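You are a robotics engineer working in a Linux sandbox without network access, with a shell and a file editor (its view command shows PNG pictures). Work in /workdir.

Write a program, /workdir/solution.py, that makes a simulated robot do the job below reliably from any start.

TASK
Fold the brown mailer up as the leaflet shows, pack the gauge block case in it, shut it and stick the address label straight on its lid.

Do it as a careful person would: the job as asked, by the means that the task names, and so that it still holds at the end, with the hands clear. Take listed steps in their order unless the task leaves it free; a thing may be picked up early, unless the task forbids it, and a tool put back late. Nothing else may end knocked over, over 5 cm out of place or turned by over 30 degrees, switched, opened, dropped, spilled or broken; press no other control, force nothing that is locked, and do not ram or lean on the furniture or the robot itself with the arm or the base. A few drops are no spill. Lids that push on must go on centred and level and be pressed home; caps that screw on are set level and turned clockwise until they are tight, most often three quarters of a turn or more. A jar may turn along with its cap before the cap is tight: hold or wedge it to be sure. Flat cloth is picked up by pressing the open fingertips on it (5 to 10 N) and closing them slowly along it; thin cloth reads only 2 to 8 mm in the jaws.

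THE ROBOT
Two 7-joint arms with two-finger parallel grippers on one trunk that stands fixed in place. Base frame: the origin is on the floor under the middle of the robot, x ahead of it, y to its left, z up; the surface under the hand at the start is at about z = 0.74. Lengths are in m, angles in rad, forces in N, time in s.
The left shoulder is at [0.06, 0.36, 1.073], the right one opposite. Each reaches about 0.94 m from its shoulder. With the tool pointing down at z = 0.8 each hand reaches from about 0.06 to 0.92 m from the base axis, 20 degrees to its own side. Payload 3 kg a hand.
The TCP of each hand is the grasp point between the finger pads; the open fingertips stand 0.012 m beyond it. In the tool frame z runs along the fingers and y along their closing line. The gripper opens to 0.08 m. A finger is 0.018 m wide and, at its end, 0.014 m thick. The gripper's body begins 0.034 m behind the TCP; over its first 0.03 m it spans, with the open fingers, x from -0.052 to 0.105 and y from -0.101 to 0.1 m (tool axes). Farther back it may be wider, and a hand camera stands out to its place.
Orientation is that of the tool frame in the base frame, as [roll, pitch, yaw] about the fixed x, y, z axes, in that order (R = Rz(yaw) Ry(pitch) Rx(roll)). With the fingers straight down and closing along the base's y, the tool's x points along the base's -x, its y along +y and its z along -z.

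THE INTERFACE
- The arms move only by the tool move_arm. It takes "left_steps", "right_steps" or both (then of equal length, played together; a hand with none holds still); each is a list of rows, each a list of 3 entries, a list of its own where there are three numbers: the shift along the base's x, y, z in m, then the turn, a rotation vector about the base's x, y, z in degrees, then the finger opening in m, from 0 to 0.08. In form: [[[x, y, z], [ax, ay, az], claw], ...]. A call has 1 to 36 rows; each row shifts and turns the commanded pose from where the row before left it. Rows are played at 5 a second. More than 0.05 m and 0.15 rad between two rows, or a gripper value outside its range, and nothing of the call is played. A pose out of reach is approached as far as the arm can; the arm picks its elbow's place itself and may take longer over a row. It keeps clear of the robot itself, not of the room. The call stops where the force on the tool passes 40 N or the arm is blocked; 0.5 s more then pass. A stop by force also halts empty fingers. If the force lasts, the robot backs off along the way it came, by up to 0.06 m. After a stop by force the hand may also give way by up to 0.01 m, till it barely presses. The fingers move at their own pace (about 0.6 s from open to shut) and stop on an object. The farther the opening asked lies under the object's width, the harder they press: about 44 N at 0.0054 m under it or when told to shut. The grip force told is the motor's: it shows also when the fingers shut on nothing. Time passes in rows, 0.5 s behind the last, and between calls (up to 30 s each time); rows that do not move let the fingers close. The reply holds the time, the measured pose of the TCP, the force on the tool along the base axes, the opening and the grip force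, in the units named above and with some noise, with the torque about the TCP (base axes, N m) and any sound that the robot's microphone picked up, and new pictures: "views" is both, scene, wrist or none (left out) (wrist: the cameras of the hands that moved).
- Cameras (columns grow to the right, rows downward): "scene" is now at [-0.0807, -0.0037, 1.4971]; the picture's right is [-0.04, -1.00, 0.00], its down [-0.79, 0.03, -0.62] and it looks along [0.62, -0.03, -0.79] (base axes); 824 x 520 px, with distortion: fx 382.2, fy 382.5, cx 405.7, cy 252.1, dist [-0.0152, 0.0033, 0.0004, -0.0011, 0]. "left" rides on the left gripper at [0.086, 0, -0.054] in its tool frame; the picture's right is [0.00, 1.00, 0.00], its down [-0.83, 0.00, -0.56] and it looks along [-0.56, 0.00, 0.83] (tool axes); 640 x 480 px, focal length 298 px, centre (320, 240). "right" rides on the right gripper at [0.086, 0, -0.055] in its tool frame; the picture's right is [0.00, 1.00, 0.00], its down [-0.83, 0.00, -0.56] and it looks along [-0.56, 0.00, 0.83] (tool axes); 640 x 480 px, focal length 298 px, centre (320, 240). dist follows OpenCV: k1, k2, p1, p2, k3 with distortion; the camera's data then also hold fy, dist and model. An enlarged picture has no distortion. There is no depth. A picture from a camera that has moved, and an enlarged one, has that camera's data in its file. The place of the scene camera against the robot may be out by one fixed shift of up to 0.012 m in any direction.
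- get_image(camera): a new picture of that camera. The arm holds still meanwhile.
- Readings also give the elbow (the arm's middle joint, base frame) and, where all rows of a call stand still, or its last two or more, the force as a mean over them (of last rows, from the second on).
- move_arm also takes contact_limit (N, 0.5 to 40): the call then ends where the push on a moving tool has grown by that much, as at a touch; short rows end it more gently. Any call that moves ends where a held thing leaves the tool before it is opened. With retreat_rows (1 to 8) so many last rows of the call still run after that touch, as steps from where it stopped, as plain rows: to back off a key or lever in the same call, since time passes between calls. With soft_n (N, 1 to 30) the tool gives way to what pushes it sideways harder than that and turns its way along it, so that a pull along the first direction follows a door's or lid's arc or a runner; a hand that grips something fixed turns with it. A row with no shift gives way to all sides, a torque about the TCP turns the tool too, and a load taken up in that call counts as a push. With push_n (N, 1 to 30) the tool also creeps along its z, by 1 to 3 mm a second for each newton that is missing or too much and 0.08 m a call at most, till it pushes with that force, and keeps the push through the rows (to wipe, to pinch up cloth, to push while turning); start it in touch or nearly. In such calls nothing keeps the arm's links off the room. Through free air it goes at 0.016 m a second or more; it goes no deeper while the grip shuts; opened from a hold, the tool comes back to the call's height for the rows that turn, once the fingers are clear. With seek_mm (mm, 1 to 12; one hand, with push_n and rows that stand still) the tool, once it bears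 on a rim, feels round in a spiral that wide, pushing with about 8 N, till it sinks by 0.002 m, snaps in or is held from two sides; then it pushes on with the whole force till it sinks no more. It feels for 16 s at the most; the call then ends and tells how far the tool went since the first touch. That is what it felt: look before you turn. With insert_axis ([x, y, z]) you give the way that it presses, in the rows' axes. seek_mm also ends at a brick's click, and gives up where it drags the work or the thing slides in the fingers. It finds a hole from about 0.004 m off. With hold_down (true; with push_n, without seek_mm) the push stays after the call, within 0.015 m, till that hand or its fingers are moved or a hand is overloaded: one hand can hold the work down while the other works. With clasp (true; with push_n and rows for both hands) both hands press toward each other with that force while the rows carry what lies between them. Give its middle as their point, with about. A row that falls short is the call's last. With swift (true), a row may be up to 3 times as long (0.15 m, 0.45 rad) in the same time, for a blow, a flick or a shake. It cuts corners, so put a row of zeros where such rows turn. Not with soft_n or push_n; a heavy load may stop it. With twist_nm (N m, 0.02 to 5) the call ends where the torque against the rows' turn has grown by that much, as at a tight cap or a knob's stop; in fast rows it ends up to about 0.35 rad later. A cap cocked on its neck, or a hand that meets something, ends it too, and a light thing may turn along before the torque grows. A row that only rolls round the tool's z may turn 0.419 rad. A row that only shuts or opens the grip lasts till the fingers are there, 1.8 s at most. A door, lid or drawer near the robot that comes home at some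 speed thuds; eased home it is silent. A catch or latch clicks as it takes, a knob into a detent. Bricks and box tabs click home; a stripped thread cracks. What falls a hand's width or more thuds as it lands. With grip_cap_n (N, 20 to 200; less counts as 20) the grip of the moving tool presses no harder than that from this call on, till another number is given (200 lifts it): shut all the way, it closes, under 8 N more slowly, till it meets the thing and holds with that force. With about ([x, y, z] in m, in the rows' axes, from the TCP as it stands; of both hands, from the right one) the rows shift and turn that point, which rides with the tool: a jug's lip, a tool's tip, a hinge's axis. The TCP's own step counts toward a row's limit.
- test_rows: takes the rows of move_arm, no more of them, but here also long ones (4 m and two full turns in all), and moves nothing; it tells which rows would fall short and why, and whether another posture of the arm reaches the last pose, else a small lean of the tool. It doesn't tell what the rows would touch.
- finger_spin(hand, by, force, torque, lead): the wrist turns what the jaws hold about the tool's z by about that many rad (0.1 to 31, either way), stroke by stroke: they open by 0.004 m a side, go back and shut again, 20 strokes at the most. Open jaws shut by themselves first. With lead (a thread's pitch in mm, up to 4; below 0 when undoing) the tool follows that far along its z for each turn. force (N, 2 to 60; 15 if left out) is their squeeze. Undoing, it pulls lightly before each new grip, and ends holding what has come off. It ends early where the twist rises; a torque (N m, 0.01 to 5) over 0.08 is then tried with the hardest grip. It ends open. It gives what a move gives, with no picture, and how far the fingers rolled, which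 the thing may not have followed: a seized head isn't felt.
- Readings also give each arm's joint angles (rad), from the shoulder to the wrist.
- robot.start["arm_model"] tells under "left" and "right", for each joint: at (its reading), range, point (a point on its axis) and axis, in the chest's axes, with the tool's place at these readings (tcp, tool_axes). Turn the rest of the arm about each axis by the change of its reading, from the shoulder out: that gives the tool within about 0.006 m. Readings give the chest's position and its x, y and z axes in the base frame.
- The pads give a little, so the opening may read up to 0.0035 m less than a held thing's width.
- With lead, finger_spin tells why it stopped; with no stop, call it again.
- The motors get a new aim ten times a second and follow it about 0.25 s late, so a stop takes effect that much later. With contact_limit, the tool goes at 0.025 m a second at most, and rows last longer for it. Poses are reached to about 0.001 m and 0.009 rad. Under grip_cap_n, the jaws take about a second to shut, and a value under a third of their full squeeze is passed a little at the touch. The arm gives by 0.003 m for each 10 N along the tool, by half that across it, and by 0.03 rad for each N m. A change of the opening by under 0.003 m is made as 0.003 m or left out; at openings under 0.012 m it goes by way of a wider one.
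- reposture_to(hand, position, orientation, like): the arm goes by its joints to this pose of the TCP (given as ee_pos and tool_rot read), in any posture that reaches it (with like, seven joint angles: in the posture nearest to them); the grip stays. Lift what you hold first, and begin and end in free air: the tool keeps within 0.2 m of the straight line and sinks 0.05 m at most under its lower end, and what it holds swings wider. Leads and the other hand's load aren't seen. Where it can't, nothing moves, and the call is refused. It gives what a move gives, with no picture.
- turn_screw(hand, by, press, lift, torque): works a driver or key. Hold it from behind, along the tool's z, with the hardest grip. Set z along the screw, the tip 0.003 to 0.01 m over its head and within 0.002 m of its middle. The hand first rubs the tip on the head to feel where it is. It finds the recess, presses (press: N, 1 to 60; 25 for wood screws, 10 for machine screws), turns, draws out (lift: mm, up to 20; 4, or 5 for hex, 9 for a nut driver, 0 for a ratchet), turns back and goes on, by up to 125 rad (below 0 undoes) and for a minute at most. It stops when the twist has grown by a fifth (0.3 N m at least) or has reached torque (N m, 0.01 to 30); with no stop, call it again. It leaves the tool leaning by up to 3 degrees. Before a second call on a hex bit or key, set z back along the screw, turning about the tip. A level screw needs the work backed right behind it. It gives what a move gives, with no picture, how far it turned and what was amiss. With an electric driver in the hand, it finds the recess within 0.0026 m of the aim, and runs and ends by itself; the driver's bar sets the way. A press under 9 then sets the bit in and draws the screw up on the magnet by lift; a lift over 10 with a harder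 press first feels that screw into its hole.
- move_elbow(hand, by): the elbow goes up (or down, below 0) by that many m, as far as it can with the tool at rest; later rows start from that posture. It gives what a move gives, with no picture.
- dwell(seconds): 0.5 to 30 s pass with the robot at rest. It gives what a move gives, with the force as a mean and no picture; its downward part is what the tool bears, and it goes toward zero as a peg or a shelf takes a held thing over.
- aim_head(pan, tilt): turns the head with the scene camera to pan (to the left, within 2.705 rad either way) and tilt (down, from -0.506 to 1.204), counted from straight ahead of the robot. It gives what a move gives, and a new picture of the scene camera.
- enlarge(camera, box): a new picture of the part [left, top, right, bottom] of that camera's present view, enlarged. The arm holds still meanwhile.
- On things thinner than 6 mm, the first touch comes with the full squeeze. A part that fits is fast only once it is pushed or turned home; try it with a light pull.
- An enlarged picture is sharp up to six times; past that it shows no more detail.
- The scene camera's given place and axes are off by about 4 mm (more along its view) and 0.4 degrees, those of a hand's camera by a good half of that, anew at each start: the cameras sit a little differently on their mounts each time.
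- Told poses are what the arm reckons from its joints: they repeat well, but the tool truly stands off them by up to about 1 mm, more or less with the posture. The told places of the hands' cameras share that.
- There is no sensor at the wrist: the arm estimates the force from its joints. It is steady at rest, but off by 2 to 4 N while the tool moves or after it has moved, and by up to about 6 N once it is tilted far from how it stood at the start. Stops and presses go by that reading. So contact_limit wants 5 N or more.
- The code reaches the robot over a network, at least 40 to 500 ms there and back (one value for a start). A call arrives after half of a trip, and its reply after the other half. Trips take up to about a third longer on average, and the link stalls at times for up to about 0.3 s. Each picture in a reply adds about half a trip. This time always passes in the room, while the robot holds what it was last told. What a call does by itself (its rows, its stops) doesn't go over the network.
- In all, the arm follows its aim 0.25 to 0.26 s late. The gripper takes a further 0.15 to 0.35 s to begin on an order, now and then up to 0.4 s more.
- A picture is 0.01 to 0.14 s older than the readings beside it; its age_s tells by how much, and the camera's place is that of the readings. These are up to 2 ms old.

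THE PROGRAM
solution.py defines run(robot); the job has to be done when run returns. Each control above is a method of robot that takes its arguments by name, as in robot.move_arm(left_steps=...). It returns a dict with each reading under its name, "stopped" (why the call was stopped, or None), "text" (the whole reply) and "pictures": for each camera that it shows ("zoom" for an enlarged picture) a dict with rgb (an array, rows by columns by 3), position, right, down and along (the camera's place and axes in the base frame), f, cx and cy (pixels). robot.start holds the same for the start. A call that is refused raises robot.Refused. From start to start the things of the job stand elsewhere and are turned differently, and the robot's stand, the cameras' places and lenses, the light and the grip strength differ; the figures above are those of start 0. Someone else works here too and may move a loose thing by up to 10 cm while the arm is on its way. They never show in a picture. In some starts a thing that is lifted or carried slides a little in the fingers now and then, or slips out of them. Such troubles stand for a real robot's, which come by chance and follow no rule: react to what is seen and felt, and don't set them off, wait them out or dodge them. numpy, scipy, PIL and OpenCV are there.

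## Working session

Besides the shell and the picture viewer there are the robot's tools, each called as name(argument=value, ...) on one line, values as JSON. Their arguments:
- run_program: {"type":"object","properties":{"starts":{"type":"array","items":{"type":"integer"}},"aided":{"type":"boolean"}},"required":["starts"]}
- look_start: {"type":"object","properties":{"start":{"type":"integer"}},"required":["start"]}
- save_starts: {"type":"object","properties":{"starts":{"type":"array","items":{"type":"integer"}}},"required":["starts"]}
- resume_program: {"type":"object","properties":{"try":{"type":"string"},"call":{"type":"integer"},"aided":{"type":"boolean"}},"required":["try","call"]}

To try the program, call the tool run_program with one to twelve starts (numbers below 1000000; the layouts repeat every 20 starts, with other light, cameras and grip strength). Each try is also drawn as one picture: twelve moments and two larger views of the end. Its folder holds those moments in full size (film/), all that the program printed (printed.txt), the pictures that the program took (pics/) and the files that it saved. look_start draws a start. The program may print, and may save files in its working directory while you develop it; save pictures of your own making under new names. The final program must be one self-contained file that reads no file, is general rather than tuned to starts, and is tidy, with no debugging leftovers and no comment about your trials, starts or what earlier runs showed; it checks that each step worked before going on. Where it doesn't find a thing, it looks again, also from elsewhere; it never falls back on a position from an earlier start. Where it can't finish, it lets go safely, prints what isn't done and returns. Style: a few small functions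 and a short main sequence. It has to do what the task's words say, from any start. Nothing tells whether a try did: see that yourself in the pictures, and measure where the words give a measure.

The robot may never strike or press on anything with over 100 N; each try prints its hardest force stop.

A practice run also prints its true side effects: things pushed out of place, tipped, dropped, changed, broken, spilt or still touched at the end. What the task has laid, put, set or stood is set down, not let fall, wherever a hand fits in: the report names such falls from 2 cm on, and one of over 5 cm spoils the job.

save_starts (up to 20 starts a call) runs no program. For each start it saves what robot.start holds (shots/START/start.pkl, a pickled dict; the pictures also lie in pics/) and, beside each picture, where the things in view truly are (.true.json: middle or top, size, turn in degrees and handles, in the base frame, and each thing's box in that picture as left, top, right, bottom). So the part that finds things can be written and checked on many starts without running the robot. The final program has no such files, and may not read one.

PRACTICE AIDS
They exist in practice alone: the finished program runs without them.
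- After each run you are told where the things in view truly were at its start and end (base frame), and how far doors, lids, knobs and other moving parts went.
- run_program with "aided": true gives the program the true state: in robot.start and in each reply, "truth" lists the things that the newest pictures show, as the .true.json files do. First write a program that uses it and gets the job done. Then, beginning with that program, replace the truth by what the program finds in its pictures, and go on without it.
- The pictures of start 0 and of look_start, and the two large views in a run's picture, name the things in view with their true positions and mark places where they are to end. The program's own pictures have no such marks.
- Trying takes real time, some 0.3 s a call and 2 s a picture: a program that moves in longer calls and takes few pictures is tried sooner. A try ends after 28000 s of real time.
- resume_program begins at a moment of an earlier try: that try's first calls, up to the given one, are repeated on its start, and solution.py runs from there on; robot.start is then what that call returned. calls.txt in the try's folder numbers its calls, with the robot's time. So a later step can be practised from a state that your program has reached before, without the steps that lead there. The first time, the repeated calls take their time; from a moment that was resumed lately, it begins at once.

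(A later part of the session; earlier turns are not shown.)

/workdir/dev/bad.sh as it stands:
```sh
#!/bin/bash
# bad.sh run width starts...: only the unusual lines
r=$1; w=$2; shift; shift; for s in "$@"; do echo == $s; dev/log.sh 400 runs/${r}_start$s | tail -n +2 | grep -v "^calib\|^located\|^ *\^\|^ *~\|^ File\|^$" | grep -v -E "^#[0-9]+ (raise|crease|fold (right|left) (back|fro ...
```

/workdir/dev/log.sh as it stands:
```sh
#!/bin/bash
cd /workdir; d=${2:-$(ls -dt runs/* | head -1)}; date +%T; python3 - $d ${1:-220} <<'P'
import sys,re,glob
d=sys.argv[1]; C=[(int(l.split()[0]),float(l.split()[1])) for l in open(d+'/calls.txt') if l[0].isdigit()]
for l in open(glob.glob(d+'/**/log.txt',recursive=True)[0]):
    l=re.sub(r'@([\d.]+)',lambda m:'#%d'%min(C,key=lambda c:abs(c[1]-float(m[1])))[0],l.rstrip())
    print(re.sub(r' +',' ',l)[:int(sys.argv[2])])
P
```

```bash
cd /workdir; dev/bad.sh 088 210 67 78 75 62 73 79 | grep -v "^#[0-9]* \(roll\|fold\).*err \[[^]]*\] F [0-9]*$" | grep -v "heard\|slide " | head -120
```

```text
== 67
 ease None left -3.15 1
 ease None left -3.08 1
 ease None left -3.19 1
 ease None left -3.15 1
== 78
 table right -2.00 [ 0.2 -0.9 2.4]
#123 >> stopped in row 8 (left hand): force at 42 N
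PRINT raise the front wall: stopped in row 8 (left hand): the force on the tool passed its limit at 42 N (
 at raise_front:1039 prepare:888 make_room:1368 slide_blank:1302 feel:1732 feel_table:412 descend:389 [ 477 10 -160] [-152 -76.2 40.4] [ 0.8 1.7 -1.5] [151.6 76.1 51.8] [-0.3 0.8 1.1]
#154 >> stopped in row 8 (left hand): force at 41 N
PRINT raise the front wall: stopped in row 8 (left hand): the force on the tool passed its limit at 41 N (
 at raise_front:1039 prepare:888 make_room:1368 slide_blank:1302 feel:1732 feel_table:412 descend:389 [ 477 10 -160] [-152.3 -76.2 40.2] [-0.3 1.4 -2.1] [152.1 76 52.1] [-0.9 -0.9 1.5]
#185 >> stopped in row 8 (left hand): force at 40 N
PRINT raise the front wall: stopped in row 8 (left hand): the force on the tool passed its limit at 40 N (
 at raise_front:1039 prepare:888 make_room:1368 slide_blank:1302 feel:1732 feel_table:412 descend:389 [ 477 10 -160] [-151.4 -76.3 40.8] [-1 2.7 -1.1] [152.1 76.7 51.4] [ 0.8 -1.2 2 ]
#216 >> stopped in row 8 (left hand): force at 48 N
PRINT raise the front wall: stopped in row 8 (left hand): the force on the tool passed its limit at 48 N (
 at raise_front:1039 prepare:888 make_room:1368 slide_blank:1302 feel:1732 feel_table:412 descend:389 [ 477 10 -160] [-152 -76.9 40.5] [ 0.4 0.9 -2.4] [151.1 76.3 51.5] [-0.1 -1.2 1.1]
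#247 >> stopped in row 8 (left hand): force at 40 N
PRINT raise the front wall: stopped in row 8 (left hand): the force on the tool passed its limit at 40 N (
 at raise_front:1039 prepare:888 make_room:1368 slide_blank:1302 feel:1732 feel_table:412 descend:389 [ 477 10 -160] [-151.5 -76.6 40.6] [ 1.2 0 -0.5] [151.4 76.4 51.9] [ 1 -0.9 2.2]
GAVE UP raise the front wall every try to raise the front wall failed
 at [ 477 10 -160] [ -70.3 -157.8 299.5] [ 0.2 1.8 -1 ] [ 69.4 217.1 299.5] [-1.3 -1.6 1.3]
END addre [-144.6 -210.2 75 ] 81.00 0 gauge [-11.8 298 12 ] -12.00 0 L=-0 TF=0 FW=0 BW=-0
== 75
#420 >> stopped in row 9 (left hand): the held thing left the tool
#568 pack case: moved err [-0.1 0.1 -0.5] F 3
#599 pack case: moved err [-0.7 -0.2 0 ] F 4
#635 BOX JUMP [0.456, -0.021, 0.741] -69.00 -> [0.466, -0.018, 0.741] -69.00 [0.4803, -0.0113, 0.8327] [0.4092, -0.039, 0.8315]
#635 MOVED gauge block case [0.469, -0.023, 0.755] 104.00 -> [0.479, -0.019, 0.755] 104.00 0 [0.4803, -0.0113, 0.8327] [0.4092, -0.039, 0.8315]
 follow [-0.5 11.4] -0.27 true [ 1.1 10.9] -0.09 L=55 TF=96
#638 MOVED gauge block case [0.479, -0.019, 0.755] 104.00 -> [0.491, -0.014, 0.755] 104.00 0 [0.4856, -0.0088, 0.8248] [0.4152, -0.0352, 0.807]
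#648 shut lid: L=53 TF=52 err [-0.2 0.1 -0.3] RLW88+8 F 35
#662 BOX JUMP [0.476, -0.013, 0.741] -69.00 -> [0.49, -0.008, 0.741] -69.00 [0.4983, -0.0047, 0.8292] [0.4244, -0.0324, 0.8233]
#662 MOVED gauge block case [0.49, -0.014, 0.755] 104.00 -> [0.504, -0.009, 0.755] 104.00 0 [0.4983, -0.0047, 0.8292] [0.4244, -0.0324, 0.8233]
#663 MOVED gauge block case [0.504, -0.009, 0.755] 104.00 -> [0.508, -0.009, 0.755] 103.00 0 [0.4985, -0.0046, 0.8293] [0.4289, -0.0306, 0.8235]
 follow [ 2.9 21.1] -1.05 true [ 1.2 20.1] -0.65 L=65 TF=75
#666 MOVED gauge block case [0.509, -0.009, 0.755] 103.00 -> [0.53, -0.004, 0.755] 103.00 0 [0.5119, -0.0027, 0.8148] [0.4476, -0.0257, 0.8057]
#676 shut lid: L=53 TF=52 err [-0 0.5 -0.6] RLW88+7 F 33
#690 BOX JUMP [0.516, -0.003, 0.741] -70.00 -> [0.53, 0.002, 0.741] -71.00 [0.5379, 0.0054, 0.8294] [0.4638, -0.0206, 0.8237]
#690 MOVED gauge block case [0.53, -0.004, 0.755] 103.00 -> [0.544, 0.001, 0.755] 103.00 0 [0.5379, 0.0054, 0.8294] [0.4638, -0.0206, 0.8237]
#691 MOVED gauge block case [0.544, 0.001, 0.755] 103.00 -> [0.548, 0.002, 0.755] 103.00 0 [0.5382, 0.0055, 0.8297] [0.4688, -0.0194, 0.8243]
 follow [ 1.3 20.4] -0.01 true [ 0.8 18.9] 0.57 L=64 TF=75
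#694 MOVED gauge block case [0.548, 0.002, 0.755] 103.00 -> [0.569, 0.009, 0.755] 103.00 0 [0.5504, 0.0083, 0.815] [0.4862, -0.0141, 0.8058]
#704 shut lid: L=53 TF=52 err [ 0.1 0.3 -0.5] RLW88+7 F 31
#718 BOX JUMP [0.555, 0.01, 0.741] -70.00 -> [0.57, 0.014, 0.741] -71.00 [0.5772, 0.0186, 0.8291] [0.5036, -0.0085, 0.8236]
#718 MOVED gauge block case [0.569, 0.009, 0.755] 103.00 -> [0.583, 0.013, 0.755] 103.00 0 [0.5772, 0.0186, 0.8291] [0.5036, -0.0085, 0.8236]
#719 MOVED gauge block case [0.583, 0.013, 0.755] 103.00 -> [0.588, 0.014, 0.755] 102.00 0 [0.5772, 0.0186, 0.829] [0.5077, -0.0061, 0.8239]
 follow [0 0] 0.00 true [ 0.9 19.7] -0.49 L=65 TF=73
#732 shut lid: L=53 TF=52 err [ 0 0.3 -0.1] RLW88+9 F 33
#746 BOX JUMP [0.575, 0.016, 0.741] -71.00 -> [0.591, 0.021, 0.741] -71.00 [0.5973, 0.0243, 0.829] [0.524, -0.0015, 0.8234]
#746 MOVED gauge block case [0.589, 0.015, 0.755] 102.00 -> [0.604, 0.019, 0.755] 102.00 0 [0.5973, 0.0243, 0.829] [0.524, -0.0015, 0.8234]
#747 MOVED gauge block case [0.604, 0.019, 0.755] 102.00 -> [0.608, 0.021, 0.755] 102.00 0 [0.5974, 0.0243, 0.8292] [0.5276, -0.0004, 0.8241]
 follow [ 2.2 21.4] -0.10 true [ 0.8 19.8] 0.11 L=65 TF=72
#750 MOVED gauge block case [0.608, 0.021, 0.755] 102.00 -> [0.63, 0.026, 0.755] 102.00 0 [0.6109, 0.0267, 0.8143] [0.5469, 0.0046, 0.8066]
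#760 shut lid: L=53 TF=52 err [ 0.2 0 -0.1] RLW88+8 F 31
GAVE UP shut the lid every try to shut the lid failed
 at FW=91 BW=91 L=53 TF=52 LBE=89 LFE=89 LOW=89 LWT=86 LIW=94 LLW=93 RBE=89 RFE=89 ROW=89 RWT=87 RIW=92 RLW=88 [616 28 -71] [-188.2 73.5 300.2] [-0.9 1.6 0.9] [189.8 -56.4 300.4] [0.6 0.1 0 ]
END addre [-114.6 84.9 75 ] -5.00 0 gauge [ 6.4 12.6 15 ] -7.00 0 L=53 TF=52 FW=91 BW=91
== 62
 ease None left 0.16 1
#393 >> stopped in row 4 (left hand): the held thing left the tool
#397 >> stopped in row 1 (left hand): the held thing left the tool
#441 >> stopped in row 7 (right hand): the held thing left the tool
#563 pack case: moved err [-1 0 0.7] F 3
 confirm pack case 0.68
#594 pack case: moved err [-0.9 -0 0.4] F 4
#630 BOX JUMP [0.488, 0.043, 0.741] -77.00 -> [0.497, 0.045, 0.741] -77.00 [0.5121, 0.0498, 0.8329] [0.4392, 0.0313, 0.8326]
#630 MOVED gauge block case [0.496, 0.039, 0.755] -84.00 -> [0.508, 0.042, 0.755] -84.00 0 [0.5121, 0.0498, 0.8329] [0.4392, 0.0313, 0.8326]
 follow [ 1.1 10.9] -0.53 true [ 0.5 10.2] -0.44 L=55 TF=96
#633 MOVED gauge block case [0.508, 0.042, 0.755] -84.00 -> [0.52, 0.044, 0.755] -84.00 0 [0.518, 0.0493, 0.8249] [0.4463, 0.0332, 0.8065]
#635 >> stopped in row 10 (left hand): force at 42 N
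PRINT shut the lid: stopped in row 10 (left hand): the force on the tool passed its limit at 42 N (the rea
 at shut_lid:1227 FW=89 BW=92 L=65 TF=64 LBE=89 LFE=89 LOW=89 LWT=86 LIW=94 LLW=95 RBE=89 RFE=89 ROW=90 RWT=80 RIW=99 RLW=94 [507 47 -77] [-0.1 20.4 84.8] [ 1.9 -2 1.3] [ 0.2 -82.2 85.5] [-1.1 0.6 -0.1]
#656 shut lid: L=38 TF=64 err [-0.9 -0.3 0.3] F 26
#670 BOX JUMP [0.505, 0.047, 0.741] -77.00 -> [0.518, 0.048, 0.741] -78.00 [0.5339, 0.0536, 0.8369] [0.4581, 0.036, 0.8427]
#670 MOVED gauge block case [0.516, 0.043, 0.755] -84.00 -> [0.529, 0.045, 0.755] -85.00 0 [0.5339, 0.0536, 0.8369] [0.4581, 0.036, 0.8427]
 follow [ 2.4 16.3] -1.52 true [ 1.2 15 ] -1.28 L=62 TF=77
#674 MOVED gauge block case [0.531, 0.045, 0.755] -85.00 -> [0.549, 0.048, 0.755] -85.00 0 [0.5366, 0.052, 0.8153] [0.4688, 0.0376, 0.8058]
#684 shut lid: L=53 TF=51 err [-1 0.2 -0.2] RLW89+8 F 34
#698 BOX JUMP [0.538, 0.051, 0.741] -78.00 -> [0.552, 0.054, 0.741] -78.00 [0.5599, 0.0574, 0.8291] [0.4833, 0.04, 0.8242]
#698 MOVED gauge block case [0.549, 0.048, 0.755] -85.00 -> [0.563, 0.05, 0.755] -86.00 0 [0.5599, 0.0574, 0.8291] [0.4833, 0.04, 0.8242]
#699 MOVED gauge block case [0.563, 0.05, 0.755] -86.00 -> [0.567, 0.052, 0.755] -85.00 0 [0.5601, 0.0574, 0.8293] [0.4876, 0.0409, 0.8241]
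 follow [ 0.9 19.8] -0.16 true [ 0.1 19.4] 0.18 L=64 TF=74
#702 MOVED gauge block case [0.567, 0.052, 0.755] -85.00 -> [0.588, 0.054, 0.755] -85.00 0 [0.5713, 0.0589, 0.8139] [0.5054, 0.0436, 0.8053]
#712 shut lid: L=53 TF=51 err [-0.7 -0.3 -0.2] RLW89+10 F 32
#726 BOX JUMP [0.577, 0.058, 0.741] -78.00 -> [0.592, 0.06, 0.741] -79.00 [0.5984, 0.0629, 0.8289] [0.5221, 0.0466, 0.823]
#726 MOVED gauge block case [0.588, 0.054, 0.755] -85.00 -> [0.603, 0.057, 0.755] -86.00 0 [0.5984, 0.0629, 0.8289] [0.5221, 0.0466, 0.823]
#727 MOVED gauge block case [0.603, 0.057, 0.755] -86.00 -> [0.607, 0.058, 0.755] -85.00 0 [0.5987, 0.0631, 0.8291] [0.5268, 0.0478, 0.8239]
 follow [ 1.2 20.4] -0.03 true [ 0.6 19 ] 0.18 L=65 TF=74
#730 MOVED gauge block case [0.607, 0.058, 0.755] -85.00 -> [0.629, 0.061, 0.755] -85.00 0 [0.612, 0.0649, 0.8146] [0.5452, 0.0503, 0.8054]
#740 shut lid: L=53 TF=51 err [ 0 0 -0] RLW89+10 F 30
#754 BOX JUMP [0.617, 0.064, 0.741] -78.00 -> [0.632, 0.066, 0.741] -78.00 [0.6407, 0.0686, 0.8294] [0.5636, 0.0526, 0.8241]
#754 MOVED gauge block case [0.629, 0.061, 0.755] -85.00 -> [0.644, 0.063, 0.755] -85.00 0 [0.6407, 0.0686, 0.8294] [0.5636, 0.0526, 0.8241]
#755 MOVED gauge block case [0.644, 0.063, 0.755] -85.00 -> [0.648, 0.065, 0.755] -84.00 0 [0.6406, 0.0686, 0.8294] [0.5671, 0.054, 0.8237]
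 follow [ 0.3 20.6] 0.51 true [-0.9 19.6] 1.02 L=65 TF=72
#758 MOVED gauge block case [0.648, 0.065, 0.755] -84.00 -> [0.669, 0.069, 0.755] -85.00 0 [0.6532, 0.0718, 0.8146] [0.5859, 0.0568, 0.8056]
#768 shut lid: L=53 TF=51 err [-0.1 0.4 0.4] RLW89+10 F 28
GAVE UP shut the lid every try to shut the lid failed
 at FW=91 BW=91 L=53 TF=51 LBE=89 LFE=89 LOW=89 LWT=85 LIW=94 LLW=95 RBE=89 RFE=89 ROW=90 RWT=80 RIW=99 RLW=89 [658 72 -78] [-195.4 51.9 299.5] [ 0.1 0 -2.7] [195.3 -34.3 300.1] [-1.1 1.4 1.7]
END addre [-177.7 68.4 75 ] -1.00 0 gauge [ 5.2 10.1 15 ] -7.00 0 L=53 TF=51 FW=91 BW=91
== 73
 ease fold left back ear right 0.27 1
PRINT fold the left back ear: reposture_to was refused: it found no way there; nothing moved
 at fold_ear:1102 prepare:889 take_up:896 prepare:1726 prepare:370 FW=88 BW=80 LBE=-12 LFE=-20 RBE=90 RFE=89 [ 419 -9 -107] [-192.1 -28.7 300.3] [-0.2 -0.7 0.1] [189.5 91 299.9] [-1.1 1.9 -0.7]
 ease fold left back ear right 0.12 1
PRINT fold the left back ear: reposture_to was refused: it found no way there; nothing moved
 at fold_ear:1102 prepare:889 take_up:896 prepare:1726 prepare:370 FW=88 BW=79 LBE=-12 LFE=-20 RBE=90 RFE=89 [ 380 -8 -100] [-196.7 -5.1 299.7] [ 2.1 -0.4 0 ] [196.1 67.2 300 ] [-0.1 1 0.4]
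 ease fold left back ear right 0.18 1
PRINT fold the left back ear: reposture_to was refused: it found no way there; nothing moved
 at fold_ear:1102 prepare:889 take_up:896 prepare:1726 prepare:370 FW=88 BW=79 LBE=-12 LFE=-20 RBE=89 RFE=89 [340 6 -90] [-202.8 58.5 299.8] [-0.4 -1.9 -0.5] [197.1 61 300.3] [-0.6 1.4 -0.6]
#622 >> stopped in row 3 (right hand): the held thing left the tool
#744 pack case: moved err [-0.4 2 -0.1] F 5
 dragged
#775 MOVED mailer leaflet [0.776, 0.09, 0.873] -88.00 -> [0.774, 0.094, 0.873] -89.00 0 [0.4, 0.4199, 1.04] [0.6785, -0.1683, 0.7644]
#777 MOVED mailer leaflet [0.774, 0.094, 0.873] -89.00 -> [0.765, 0.105, 0.873] -91.00 0 [0.4003, 0.4198, 1.04] [0.6783, -0.169, 0.8796]
#790 pack case: moved err [ 0.3 1.2 -0.5] F 10
#826 BOX JUMP [0.424, 0.078, 0.741] -72.00 -> [0.434, 0.081, 0.741] -72.00 [0.4487, 0.088, 0.833] [0.3769, 0.0643, 0.8313]
#826 MOVED gauge block case [0.438, 0.077, 0.755] -79.00 -> [0.452, 0.081, 0.755] -77.00 0 [0.4487, 0.088, 0.833] [0.3769, 0.0643, 0.8313]
```

```bash
cd /workdir; for s in 72 74 76 69 75 62 73 79 71 61; do echo == $s; dev/log.sh 300 runs/088_start$s | sed -n '/fold tuck/,$p' | grep -v "MOVED\|JUMP\|^ at" | grep "follow\|shut lid\|fold tuck\|>>\|END\|label on" | sed 's/\.\([] ]\)/\1/g' | cut -c1-130 | (head -n 7; tail -n 1); done
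```

```text
== 72
#729 fold tuck flap: L=2 TF=63 err [ 0.4 -0.7 -0.1] F 10
 follow [-1.3 7.2] 0.19 true [-0.6 7.1] 0.13 L=53 TF=103
#757 shut lid: L=92 TF=88 err [ 0.1 -0.2 -0.1] L92+29 TF88-8 F 29
 follow [0.3 0.7] 0.11 true [-0.3 -0 ] 0.10 L=92 TF=88
#785 shut lid: L=92 TF=88 err [ 0.4 -1.1 -0 ] LLW96-11 F 27
#822 stick label on: moved err [ 0.8 -0.5 -0.1] LLW96-11 F 14
 label on lid (array([20.1, -2.7]), np.float64(-0.4))
== 74
#607 fold tuck flap: L=1 TF=63 err [-0.1 1.3 0 ] F 9
 follow [-1 8.1] 0.06 true [0.8 8.1] -0.02 L=55 TF=99
#627 >> stopped in row 8 (left hand): force at 40 N
#648 shut lid: L=37 TF=64 err [-0.1 0.8 0.1] F 28
 follow [ 0.2 14.5] -0.93 true [ 1.5 15.1] -1.08 L=62 TF=76
#676 shut lid: L=92 TF=88 err [0.1 1.5 0 ] F 23
#713 stick label on: moved err [-0.8 1.5 -0 ] F 15
== 76
#617 fold tuck flap: L=1 TF=64 err [ 1.6 1 -0.6] F 9
 follow [0.1 5.7] -0.19 true [1 4.3] -0.39 L=52 TF=107
#645 shut lid: L=92 TF=88 err [ 0.6 1.5 -0.5] L92+10 F 27
#682 stick label on: moved err [ 1 1.7 -0.4] L92+12 LLW94-7 F 21
 label on lid (array([21.1, -2.4]), np.float64(-0.6))
END addre [20.9 1 50 ] -1.00 3 gauge [ 0.5 14.3 15 ] -7.00 0 L=92 TF=88 FW=89 BW=91
 label on lid (array([21.7, -2.2]), np.float64(-0.6))
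== 69
#621 fold tuck flap: L=2 TF=63 err [-0.4 0.1 0.4] F 8
 follow [ 0.6 13.8] 0.07 true [-0.7 14 ] -0.39 L=64 TF=75
#649 shut lid: L=53 TF=51 err [-0.5 0.2 0.2] F 35
 follow [ 2.2 20.8] -0.10 true [ 1.1 19.8] -0.24 L=65 TF=72
#677 shut lid: L=53 TF=51 err [-0.6 0.3 0.1] F 36
 follow [ 2.6 19.5] -0.32 true [ 0.9 18.9] -0.06 L=65 TF=74
#705 shut lid: L=92 TF=88 err [-0.1 0 0.2] LLW94-8 F 28
== 75
#620 fold tuck flap: L=1 TF=63 err [-0.5 0.1 0.1] F 9
 follow [-0.5 11.4] -0.27 true [ 1.1 10.9] -0.09 L=55 TF=96
#648 shut lid: L=53 TF=52 err [-0.2 0.1 -0.3] RLW88+8 F 35
 follow [ 2.9 21.1] -1.05 true [ 1.2 20.1] -0.65 L=65 TF=75
#676 shut lid: L=53 TF=52 err [-0 0.5 -0.6] RLW88+7 F 33
 follow [ 1.3 20.4] -0.01 true [ 0.8 18.9] 0.57 L=64 TF=75
#704 shut lid: L=53 TF=52 err [ 0.1 0.3 -0.5] RLW88+7 F 31
== 62
#615 fold tuck flap: L=1 TF=62 err [-1 0.1 0.4] F 6
 follow [ 1.1 10.9] -0.53 true [ 0.5 10.2] -0.44 L=55 TF=96
#635 >> stopped in row 10 (left hand): force at 42 N
#656 shut lid: L=38 TF=64 err [-0.9 -0.3 0.3] F 26
 follow [ 2.4 16.3] -1.52 true [ 1.2 15 ] -1.28 L=62 TF=77
#684 shut lid: L=53 TF=51 err [-1 0.2 -0.2] RLW89+8 F 34
 follow [ 0.9 19.8] -0.16 true [ 0.1 19.4] 0.18 L=64 TF=74
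== 73
#811 fold tuck flap: L=1 TF=63 err [ 0.5 1.3 -0.4] F 8
 follow [ 2.5 11 ] -0.26 true [2.4 9.2] -0.56 L=55 TF=98
#831 >> stopped in row 8 (left hand): force at 42 N
#852 shut lid: L=38 TF=65 err [-0.6 2.3 0.3] F 27
 follow [ 1.6 15.2] -0.12 true [ 1.4 12.8] -0.26 L=60 TF=80
#880 shut lid: L=53 TF=52 err [-0.1 1.8 0.2] F 35
 follow [ 2.4 20.1] -0.27 true [ 2.6 18.2] -0.22 L=64 TF=78
== 79
#656 fold tuck flap: L=1 TF=62 err [-0.2 0.3 -0.1] F 8
 follow [-0.3 13.3] -0.25 true [-0.5 12.5] 0.11 L=63 TF=75
#684 shut lid: L=53 TF=50 err [-0.7 -1.1 -0.2] F 33
 follow [ 0.3 20.8] -0.11 true [-0.7 20.1] 0.20 L=64 TF=72
#712 shut lid: L=53 TF=50 err [ 0.2 -0.9 -0.1] F 34
#724 >> right hand out of reach, : row 2 (row 2: the arm would meet the other arm; short by 0.027 m and 0.0 rad)
#741 shut lid: L=53 TF=50 err [ 0.2 -0.6 -0 ] F 3
== 71
#734 fold tuck flap: L=1 TF=62 err [0 0.5 0.2] F 7
 follow [ 0.3 12.9] 0.17 true [-0.4 12.5] -0.20 L=64 TF=77
#762 shut lid: L=53 TF=51 err [-0.4 -0.1 -0.2] F 35
 follow [-0.2 21 ] 0.21 true [-0.7 21.3] 0.16 L=65 TF=69
#790 shut lid: L=53 TF=50 err [ 0.1 0.2 -0.2] F 35
 follow [ 0.3 20.4] -0.17 true [ 0.4 20.4] 0.22 L=66 TF=69
#818 shut lid: L=53 TF=50 err [-0 -0.1 -0.4] F 32
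== 61
#615 fold tuck flap: L=1 TF=63 err [-0.6 1.3 -0.2] F 9
 follow [-1.4 14.5] -0.37 true [ 0.8 13.8] 0.18 L=62 TF=79
#635 >> stopped in row 14 (left hand): force at 42 N
#656 shut lid: L=42 TF=64 err [-0.6 0.8 0.3] F 18
 follow [ 0.8 16.9] 0.33 true [ 0.7 15.9] -0.27 L=63 TF=74
#676 >> stopped in row 14 (left hand): force at 42 N
#697 shut lid: L=42 TF=64 err [0.7 1.3 0.2] F 17
```

```bash
cd /workdir; for d in runs/0[4-7]*; do f=$(find $d -name log.txt | head -1); [ -n "$f" ] && n=$(grep -c " f \[.* L=.*TF=" $f) && [ "$n" -gt 5 ] && echo -n "$(basename $d):$n "; done; echo; ls dev | tr '\n' ' '; head -c 600 runs/088_start75/calls.txt; sed -n '630,640p' runs/088_start75/calls.txt | cut -c1-300
```

```text
arm.py bad.sh blank.png blank_raw.png e1.py e10.py e11.py e2.py e3.py e4.py e5.py e6.py e7.py e8.py e9.py ed.py ev1.py f1.out f1.py f2.out f2.py f3.py fake.out fake.py geo.py hand.py layouts.py list.py list2.py lk.py log.sh m.png m0.png m1.png map.py mk.sh mont.py old_lib.py old_steps.py overlay.py packopt.py packopt2.py rect.py show.py src_079 src_084 src_087 state.py tmp.py v1.py v2.py v3.py v4.py v5.py v6.py v7.py v8.py v9.py vv.py why.py 1 0.8 s move_arm
2 6.8 s reposture_to
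3 7.7 s move_arm
4 12.5 s reposture_to
5 13.7 s aim_head
6 13.8 s get_image
7 15.7 s enlarge
8 16.7 s move_arm
9 20.7 s reposture_to
10 20.8 s get_image
11 21.7 s move_arm
12 25.0 s reposture_to
13 25.1 s get_image
14 26.0 s move_arm
15 28.8 s reposture_to
16 28.9 s get_image
17 29.8 s move_arm
18 33.3 s reposture_to
19 34.1 s move_arm
20 38.2 s reposture_to
21 38.3 s get_image
22 39.3 s move_arm
23 42.5 s reposture_to
24 42.6 s get_image
25 43.5 s move_arm
26 46.3 s reposture_to
27 46.4 s get_image
28 47.3 s move_arm
29 51.0 s reposture_to
30 54.0 s move_630 1086.3 s move_arm
631 1087.7 s move_arm
632 1088.7 s move_arm
633 1090.1 s move_arm
634 1093.0 s move_arm
635 1100.2 s move_arm
636 1100.3 s get_image
637 1100.5 s get_image
638 1104.5 s move_arm
639 1105.9 s move_arm
640 1110.8 s move_arm
```

```bash
cd /workdir; for f in $(grep -l -r --include=log.txt --include=printed.txt -E "TF=" runs/0[2-7]* | sort); do n=$(grep -c -E "L=-?[0-9]+ TF=[0-9]+" $f); [ $n -gt 8 ] && echo -n "$f:$n "; done; echo; ls runs | tr '\n' ' ' | cut -c1-2000
```

```text
002_start0 003_start0 004_start0 005_start0 006_start0 007_start0 008_start0 009_start0 010_start0 011_start0 012_start0 013_start0 014_start0 015_start0 016_start0 017_start0 018_start0 019_start0 020_start0 021_start0 022_start0 023_start0 024_start0 025_start0 026_start0 027_start0 028_start0 029_start0 030_start0 031_start0 032_start0 033_start0 034_start0 035_start0 036_start0 037_start0 038_start0 039_start0 040_start0 041_start0 042_start0 043_start0 044_start0 045_start0 046_start0 047_start0 048_start0 049_start0 050_start0 051_start0 052_start0 053_start0 054_start0 055_start0 056_start0 057_start0 058_start0 059_start0 060_start0 061_start0 062_start0 063_start0 064_start0 065_start0 066_start0 067_start0 068_start0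 069_start0 070_start0 071_start0 072_start0 073_start0 074_start0 075_start0 076_start0 077_start11 077_start6 078_start0 078_start11 078_start13 078_start18 078_start4 078_start9 079_start21 079_start22 079_start23 079_start25 079_start28 079_start29 079_start30 079_start34 080_start29 081_start22 082_start21 083_start1 083_start13 083_start17 083_start22 083_start25 083_start29 083_start36 083_start4 084_start1 084_start13 084_start17 084_start3 084_start36 084_start8 085_start40 085_start42 085_start43 085_start51 085_start53 085_start59 086_start43 087_start43 088_start61 088_start62 088_start67 088_start69 088_start71 088_start72 088_start73 088_start74 088_start75 088_start76 088_start78 088_start79 
```

```bash
cd /workdir; ls runs/060_start0 runs/075_start0 | head -40 | tr '\n' ' '; echo; for n in $(seq 45 76); do d=runs/0${n}_start0; f=$(find $d -name log.txt | head -1); [ -z "$f" ] && f=$d/printed.txt; echo "$n $(wc -l < $f) $(grep -c -i 'tuck\|TF' $f) $(tail -n 1 $f | cut -c1-130)"; done
```

```text
runs/060_start0: calls.txt film film.png log.txt pics printed.txt solution.py  runs/075_start0: calls.txt film film.png log.txt pics printed.txt solution.py 
45 40 2  BW=82 FW=88 LFE=89 LIW=75 LLW=0 LOW=52 LWT=41 L=1 RBE=90 RFE=89 RIW=1 ROW=0 TF=1 ([0.372, -0.059, 0.742], -90.0, 0)
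46 43 2  BW=82 FW=88 LFE=90 LIW=75 LLW=0 LOW=52 LWT=34 L=1 RBE=90 RFE=89 RIW=1 ROW=0 TF=1 ([0.372, -0.058, 0.742], -90.0, 0)
47 25 2  BW=82 FW=88 LFE=89 LIW=76 LLW=0 LOW=56 LWT=40 L=1 RBE=90 RFE=89 RIW=1 ROW=0 TF=1 ([0.372, -0.059, 0.742], -90.0, 0)
48 33 2  BW=88 FW=88 LFE=89 LIW=98 LLW=0 LOW=90 LWT=81 L=1 RBE=90 RFE=89 RIW=1 ROW=0 TF=1 ([0.372, -0.059, 0.742], -90.0, 0)
49 32 1 0.0092 22.3 [-8.1  3.9 22.5]
50 35 1  l [-0.68, 1.26, 1.45, 2.46, -1.46, 1.26, 1.75] [0.35, 0.49, 1.16] r [1.84, 0.48, -0.96, 2.73, 2.06, 0.7, -2.58] [0.08, -0.16, 1.3
51 25 1   mv LOW=90.5 LWT=58.3 LIW=121.0 0.0088 26.7 [-0.6  0.5  1.5]
52 11 1 up LOW=52.2 LWT=34.2 LIW=75.0 BW=81.5 0.016 0.1 [-1.5  0.4 -1.2] [-86.2 -24.3  66.9]
53 15 1 up LOW=52.4 LWT=40.0 LIW=75.0 BW=81.6 0.016 0.0 [-1.   0.1  0.1] [-83.7 -24.3  77.8] [-1.8  0.1  2.1]
54 17 1 up LOW=52.2 LWT=42.8 LIW=75.0 BW=82.6 0.016 0.1 [-1.4 -0.3  0.5] [-85.5 -24.1  77.9] [-1.   1.6 -0.5]
55 10 1 up LOW=89.4 LWT=83.4 LIW=95.7 BW=88.0 0.018 0.0 [-1.9  0.7  0.4] [-84.7 -23.2  77.3] [-0.9  0.   2.5]
56 63 3  BW=89 FW=89 LFE=89 LIW=93 LLW=0 LOW=89 LWT=86 L=0 RBE=89 RFE=89 RIW=90 ROW=89 TF=1 ([0.371, -0.061, 0.741], -90.0, 0)
57 10 6  l [-0.57, 0.73, 1.24, 2.38, -0.88, 0.33, -0.27] [0.3, 0.42, 1.29] r [-0.76, 0.48, 1.2, 2.99, 0.05, -0.57, -0.76] [0.24, -0.42, 1.
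58 11 6  l [-0.69, 1.16, 1.41, 2.33, -1.36, 0.69, -0.01] [0.34, 0.48, 1.19] r [-1.5, 1.05, 1.33, 2.82, -1.46, 0.39, -0.24] [0.16, -0.64, 1
59 24 16 @593.1 end  [-235.5   12.7  275.1] [-0.4  0.2  0.8] ([0.459, -0.028, 0.741], -90.0, 0)
60 10 1    >> stops so far: 1, the hardest at 55 N
61 12 1    >> stops so far: 1, the hardest at 45 N
62 12 2 @626.1 end  [-235.5   14.1  275. ] [ 1.1 -0.4  1.8] ([0.458, -0.028, 0.741], -90.0, 0)
63 11 9 @661.7 end  [-234.9   14.4  274.9] [ 0.7 -0.3  1.3] ([0.458, -0.028, 0.741], -90.0, 0)
64 3 1 plan right [-1.76, 0.97, 1.91, 2.92, -1.55, 0.5, -0.09] [0.38, 1.3, 2.05, 2.09] [-0.78, 1.02, 1.14, 2.58, -2.45, 0.65, 0.75]
65 18 7    >> stops so far: 1, the hardest at 42 N
66 37 18 @736.2 end  [-150.8   21.5  219.6] [ 0.   0.6 -0.4] ([0.463, -0.033, 0.741], -80.0, 0)
67 25 13 @739.1 end  [-150.6   19.3  219.3] [ 0.1 -0.1  1. ] ([0.465, -0.036, 0.741], -67.0, 0)
68 49 24 @754.2 end  [  0.5 170.1 220.2] [ 0.4 -0.9  1.2] ([0.461, -0.038, 0.741], 0.0, 0)
69 5 0  l [-0.23, -0.63, 0.1, 3.03, -1.57, 0.22, -1.24] [-0.06, 0.32, 1.38] r [0.25, -0.63, -0.37, 2.77, -0.26, 0.98, -1.48] [-0.05, -0.4
70 20 0 @24.0 end  [-189.9  -30.2  156.3] [-1.1 -0.6  0.8] ([0.465, -0.039, 0.741], -104.0, 0)
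71 20 0 {'name': 'address label', 'centre': [0.42, -0.03, 0.765], 'size': [0.06, 0.08, 0.0], 'yaw': -106.0, 'tilt': 50, 'foot_top_z': [0.7
72 35 0 [0.2 7.3 4. ] -104.0 1 [0.743, 0.745] 0.01 [-0.8 -0.7  0.4] [-0.1 -1.2 19.1] [  0.6 -66.1  39.4]
73 16 0 
74 21 0 
75 16 0    up [380.1 -38.9  25.6] [380.  -39.   25.6] [403. -43. -95.]
76 15 0 20 2 sunk -8.63 [-0.1  2.7 21.5] -> [-0.1  0.5  1.1] (-30, -30, 20) [-21. -18.  10.]
```

```bash
cd /workdir; for n in 63 65 66 67 68; do echo == $n; cat runs/0${n}_start0/log.txt | grep "TF=\|>>" | sed 's/  */ /g; s/\.\([] ]\)/\1/g' | cut -c1-150 | head -24; done
```

```text
== 63
 LLW=91 LWT=86 L=-2 RFE=89 RIW=91 RLW=93 ROW=89 RWT=88 TF=1 ([0.458, -0.028, 0.741], -90.0, 0)
@639.8 16 L=6.3 TF=1.0 [ 9.4 32.8 194.2] [ 3.4 2.7 15.6] ([0.458, -0.028, 0.741], -90.0, 0)
@641.4 28 L=10.1 TF=2.9 [ 9.1 21.9 192.5] [ 5.2 0.7 20.7] ([0.458, -0.028, 0.741], -90.0, 0)
@643.0 40 L=10.7 TF=14.4 [ 9.3 13.8 190.1] [ 6 -1.6 24.2] ([0.458, -0.028, 0.741], -90.0, 0)
@645.0 64 L=3.3 TF=66.3 [ 9.2 4.6 168.6] [-0.1 1.7 5.5] ([0.458, -0.028, 0.741], -90.0, 0)
@647.5 96 L=3.5 TF=95.8 [ 8.9 1.2 145.6] [-2 0.6 3.6] ([0.458, -0.027, 0.741], -90.0, 0)
@649.9 128 L=1.9 TF=126.8 [ 8.7 12.2 124 ] [-0.8 -0.5 4.7] ([0.458, -0.027, 0.741], -90.0, 0)
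@659.9 rest L=1.2 TF=74.5 RLW=92.6 LLW=91.1 [ 9.4 4.8 207.2] [-1.7 -0.1 -0.8] ([0.458, -0.028, 0.741], -90.0, 0)
 LLW=91 LWT=86 L=1 RFE=89 RIW=91 RLW=93 ROW=89 RWT=88 TF=74 ([0.458, -0.028, 0.741], -90.0, 0)
== 65
 LLW=91 LWT=86 L=1 RFE=89 RIW=91 RLW=93 ROW=89 RWT=88 TF=75 ([0.458, -0.028, 0.741], -90.0, 0)
@675.7 40 L=36.2 TF=74.4 RLW=92.6 LLW=91.1 [-14.4 15.5 120 ] [0.2 0.7 4.8] ([0.458, -0.028, 0.741], -90.0, 0)
@681.9 tuck L=37.3 TF=102.9 RLW=92.6 LLW=91.1 [-14.7 16.2 120.4] [0.5 1.8 2.1] ([0.462, -0.027, 0.741], -87.0, 0)
@686.0 60 L=59.5 TF=102.4 RLW=92.6 LLW=91.1 [-14.6 -4.3 97.1] [-0.9 0.6 1.5] ([0.463, -0.027, 0.741], -87.0, 0)
@688.5 69 L=64.3 TF=101.1 RLW=92.6 LLW=91.1 [-14.1 -8.3 88.9] [-0.4 4.4 9.5] ([0.463, -0.027, 0.741], -87.0, 0)
@690.5 75 L=64.4 TF=100.1 RLW=92.6 LLW=91.1 [-14.3 -9.4 86.3] [-1.9 6.2 25.9] ([0.463, -0.027, 0.741], -87.0, 0)
@692.6 away L=64.8 TF=96.8 RLW=92.6 LLW=91.1 [-14.3 -9.5 85.8] [-1.5 6.8 24 ] ([0.463, -0.027, 0.741], -87.0, 0)
 >> stops so far: 1, the hardest at 42 N
 >> stops so far: 1, the hardest at 42 N
== 66
 LLW=91 LWT=86 L=1 RFE=89 RIW=91 RLW=93 ROW=89 RWT=88 TF=75 ([0.458, -0.028, 0.741], -90.0, 0)
@680.0 130 L=5.7 TF=117.1 RLW=92.6 LLW=91.1 [ -7.1 65.8 134.7] [-0.6 0.1 1.9] ([0.458, -0.028, 0.741], -90.0, 0)
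@681.8 155 L=4.6 TF=140.7 RLW=92.6 LLW=91.1 [ -7.1 66 135.1] [-0.1 1.9 3 ] ([0.46, -0.029, 0.741], -89.0, 0)
@683.2 170 L=4.2 TF=168.0 RLW=92.6 LLW=91.1 [ -7.4 66.4 135.4] [0 2.5 3.4] ([0.46, -0.029, 0.741], -89.0, 0)
@684.4 180 L=4.6 TF=163.4 RLW=92.6 LLW=91.1 [ -7.4 66.1 135.2] [-1.3 2.5 3.6] ([0.465, -0.035, 0.741], -81.0, 0)
@695.3 rest L=4.1 TF=95.0 RLW=92.6 LLW=91.1 [ -7.1 65.6 134.6] [-0.2 1.1 1.7] ([0.465, -0.035, 0.741], -81.0, 0)
@699.3 40 L=36.6 TF=94.9 RLW=92.6 LLW=91.1 [-14.4 15.6 120.1] [0 0.7 4.9] ([0.464, -0.034, 0.741], -81.0, 0)
@703.8 tuck L=36.6 TF=99.0 RLW=92.6 LLW=91.1 [-14.3 15.8 119.9] [-0.2 0.3 3.4] ([0.463, -0.034, 0.741], -80.0, 0)
@707.9 60 L=57.8 TF=99.1 RLW=92.6 LLW=91.1 [-13.4 -3.8 97 ] [0.6 0.9 4.9] ([0.463, -0.033, 0.741], -80.0, 0)
@710.4 69 L=64.3 TF=98.0 RLW=92.6 LLW=91.1 [-13.4 -9 87.5] [0.8 2.6 9.9] ([0.463, -0.033, 0.741], -80.0, 0)
@712.4 75 L=64.4 TF=97.9 RLW=92.6 LLW=91.1 [-13.2 -9.8 85.2] [ 4.6 6.6 24.2] ([0.463, -0.033, 0.741], -80.0, 0)
@714.5 away L=64.8 TF=94.4 RLW=92.6 LLW=91.0 [-13.3 -10.1 84.7] [ 3.9 5.8 22.9] ([0.463, -0.033, 0.741], -80.0, 0)
@717.1 84 L=81.5 TF=72.1 RLW=92.6 LLW=91.0 [-13.6 -15.8 65.6] [-0.7 -0.5 7.5] ([0.462, -0.032, 0.741], -81.0, 0)
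@719.1 90 L=85.3 TF=56.6 RLW=92.6 LLW=91.0 [-13.6 -16.1 60 ] [-3.1 -0.7 15.1] ([0.462, -0.032, 0.741], -81.0, 0)
@720.5 93 L=86.0 TF=47.7 RLW=92.6 LLW=91.0 [-13.5 -16.2 59.1] [-4.4 -0.8 24 ] ([0.462, -0.032, 0.741], -81.0, 0)
@731.0 81 L=79.5 TF=64.4 RLW=92.5 LLW=91.0 [-14 -14.7 68.6] [ 0.3 -0.3 0.6] ([0.462, -0.032, 0.741], -81.0, 0)
@734.0 48 L=52.7 TF=64.6 RLW=92.5 LLW=91.0 [-14.4 6.1 110.4] [0.1 0.1 0.5] ([0.462, -0.032, 0.741], -81.0, 0)
 LFE=89 LIW=94 LLW=91 LOW=89 LWT=86 L=42 RFE=89 RIW=91 RLW=92 ROW=89 RWT=88 TF=73 ([0.463, -0.033, 0.741], -80.0, 0)
== 67
 BW=91 FW=90 LIW=93 LLW=91 LOW=89 LWT=86 L=4 RFE=89 RIW=91 RLW=93 RWT=88 TF=95 ([0.465, -0.035, 0.741], -81.0, 0)
@702.4 45 L=42.3 TF=94.9 RLW=92.6 LLW=91.1 [ -3.6 8.6 113.6] [1.4 3.4 3.1] ([0.464, -0.035, 0.741], -81.0, 0)
@706.6 tuck L=41.6 TF=109.4 RLW=92.6 LLW=91.1 [ -9.5 14.8 106.8] [-13.3 13 -13.5] ([0.462, -0.034, 0.741], -80.0, 0)
@709.9 60 L=57.7 TF=114.0 RLW=92.6 LLW=91.0 [-4.1 -3.9 96.7] [-1.3 2.3 1.6] ([0.468, -0.036, 0.741], -68.0, 0)
@712.4 69 L=66.9 TF=111.5 RLW=92.6 LLW=91.0 [ -2.9 -10.4 85.1] [ 3 -0.3 5 ] ([0.467, -0.035, 0.741], -68.0, 0)
@714.5 75 L=72.9 TF=108.7 RLW=92.6 LLW=91.0 [ -3.6 -12.9 77 ] [2.6 1.2 4.5] ([0.467, -0.035, 0.741], -68.0, 0)
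@716.5 away L=73.0 TF=101.0 RLW=92.6 LLW=91.0 [ -4 -13.2 76.7] [-0.2 0.5 3.1] ([0.465, -0.036, 0.741], -67.0, 0)
@719.2 84 L=82.3 TF=96.3 RLW=92.5 LLW=91.0 [ -3.4 -15.9 64.6] [-0.1 0.2 3.6] ([0.465, -0.036, 0.741], -67.0, 0)
@721.2 90 L=88.9 TF=94.6 RLW=92.5 LLW=91.0 [ -4.2 -15.7 56.4] [-0 -0.2 3.9] ([0.465, -0.036, 0.741], -67.0, 0)
@722.8 94 L=91.3 TF=94.4 RLW=92.5 LLW=91.0 [ -4.2 -15.6 53.7] [-1.5 0.4 12.2] ([0.465, -0.036, 0.741], -67.0, 0)
@733.2 81 L=79.8 TF=97.9 RLW=92.5 LLW=91.0 [ -3.4 -15.1 68.4] [ 0.9 -0.2 1.5] ([0.465, -0.036, 0.741], -67.0, 0)
@736.3 48 L=71.3 TF=101.4 RLW=92.5 LLW=91.0 [ -3.6 5.6 109.9] [ 0 0.3 -0.9] ([0.465, -0.036, 0.741], -67.0, 0)
 LFE=89 LIW=94 LLW=91 LOW=89 LWT=86 L=71 RFE=89 RIW=91 RLW=92 ROW=89 RWT=88 TF=101 ([0.465, -0.036, 0.741], -67.0, 0)
== 68
 BW=90 FW=90 LLW=91 LWT=86 L=-0 RFE=89 RIW=91 RLW=93 ROW=89 RWT=89 TF=1 ([0.459, -0.028, 0.741], -90.0, 0)
 FW=90 LFE=89 LIW=93 LLW=91 LWT=86 L=-0 RFE=89 RIW=91 RLW=93 ROW=89 RWT=88 TF=1 ([0.461, -0.039, 0.741], 0.0, 0)
 FW=89 LFE=89 LIW=93 LLW=91 LOW=89 LWT=86 L=-1 RFE=89 RIW=91 RLW=92 RWT=88 TF=1 ([0.461, -0.041, 0.741], 0.0, 0)
@659.9 16 L=5.8 TF=0.8 [ 10.1 33.9 194 ] [-0.2 1.5 16.4] ([0.461, -0.041, 0.741], 0.0, 0)
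@661.5 28 L=9.6 TF=1.7 [ 10.2 23.5 192.7] [-1.4 -0.2 21.2] ([0.461, -0.041, 0.741], 0.0, 0)
@663.1 40 L=4.1 TF=36.0 [ 10.3 15.5 185.9] [ 1.3 -1 13 ] ([0.461, -0.041, 0.741], 0.0, 0)
@665.2 64 L=2.6 TF=66.9 [ 10.3 5.1 168.4] [ 2.5 -0.4 5.4] ([0.461, -0.041, 0.741], 0.0, 0)
@667.6 96 L=2.5 TF=96.3 [ 9.8 2.7 145.8] [ 2 -1 4.2] ([0.461, -0.041, 0.741], 0.0, 0)
@669.0 108 L=2.5 TF=107.7 [ 10 4.7 136.9] [ 2.5 -0.5 3.2] ([0.461, -0.041, 0.741], 0.0, 0)
@678.5 rest L=1.4 TF=62.7 RLW=92.5 LLW=91.0 [ 9.5 3.9 203.9] [ 2.7 1.7 -0.7] ([0.461, -0.041, 0.741], 0.0, 0)
 FW=89 LFE=89 LIW=93 LLW=91 LOW=89 LWT=86 L=1 RFE=89 RIW=91 RLW=92 RWT=88 TF=63 ([0.461, -0.041, 0.741], 0.0, 0)
@697.5 tuck L=5.8 TF=110.3 RLW=92.5 LLW=91.0 [ 0.1 58 105 ] [ 0.2 -0.3 1.8] ([0.461, -0.041, 0.741], 0.0, 0)
@701.9 30 L=31.1 TF=108.1 RLW=92.5 LLW=91.0 [ 0.2 35.8 93.7] [0.3 1.1 1.8] ([0.46, -0.038, 0.741], -1.0, 0)
@706.8 60 L=59.3 TF=106.5 RLW=92.5 LLW=91.0 [ 0.5 19.2 75 ] [0.6 4 2 ] ([0.46, -0.038, 0.741], -1.0, 0)
@708.8 69 L=67.8 TF=104.8 RLW=92.5 LLW=91.0 [ 0.1 15.3 68.4] [-0.2 3.4 3.2] ([0.46, -0.037, 0.741], 0.0, 0)
@710.4 75 L=73.2 TF=101.4 RLW=92.5 LLW=91.0 [-0.2 13.1 64 ] [-1.8 3.1 5.3] ([0.46, -0.037, 0.741], 0.0, 0)
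@712.4 away L=73.3 TF=100.7 RLW=92.5 LLW=91.0 [ 0.1 12.9 63.9] [-1.6 2 5.3] ([0.46, -0.037, 0.741], 0.0, 0)
@715.0 84 L=85.0 TF=94.1 RLW=92.5 LLW=91.0 [ 0.2 11.5 56.8] [-0.2 1.1 5.8] ([0.46, -0.037, 0.741], 0.0, 0)
@717.5 92 L=91.1 TF=88.4 RLW=92.5 LLW=91.0 [ 0.3 11.5 52.8] [-2 4.4 14.9] ([0.46, -0.037, 0.741], 0.0, 0)
@719.3 97 L=91.1 TF=88.4 RLW=92.5 LLW=91.0 [ 0.3 11.5 52.6] [-3.1 6.5 24.9] ([0.461, -0.037, 0.741], 0.0, 0)
@728.9 81 L=91.1 TF=88.4 RLW=92.5 LLW=91.0 [ 0.7 12.4 55.6] [0.6 0.2 0.8] ([0.461, -0.038, 0.741], 0.0, 0)
@730.9 48 L=91.1 TF=88.4 RLW=92.5 LLW=91.0 [ 0.2 25.4 82.2] [-1.2 -0.6 0.4] ([0.461, -0.038, 0.741], 0.0, 0)
 BW=92 FW=89 LFE=89 LLW=91 LWT=86 L=91 RFE=89 RLW=92 RWT=88 TF=88 ([0.461, -0.038, 0.741], 0.0, 0)
 BW=92 FW=89 LFE=89 LWT=86 L=91 RFE=89 RLW=92 RWT=88 TF=88 ([0.461, -0.038, 0.741], 0.0, 0)
```

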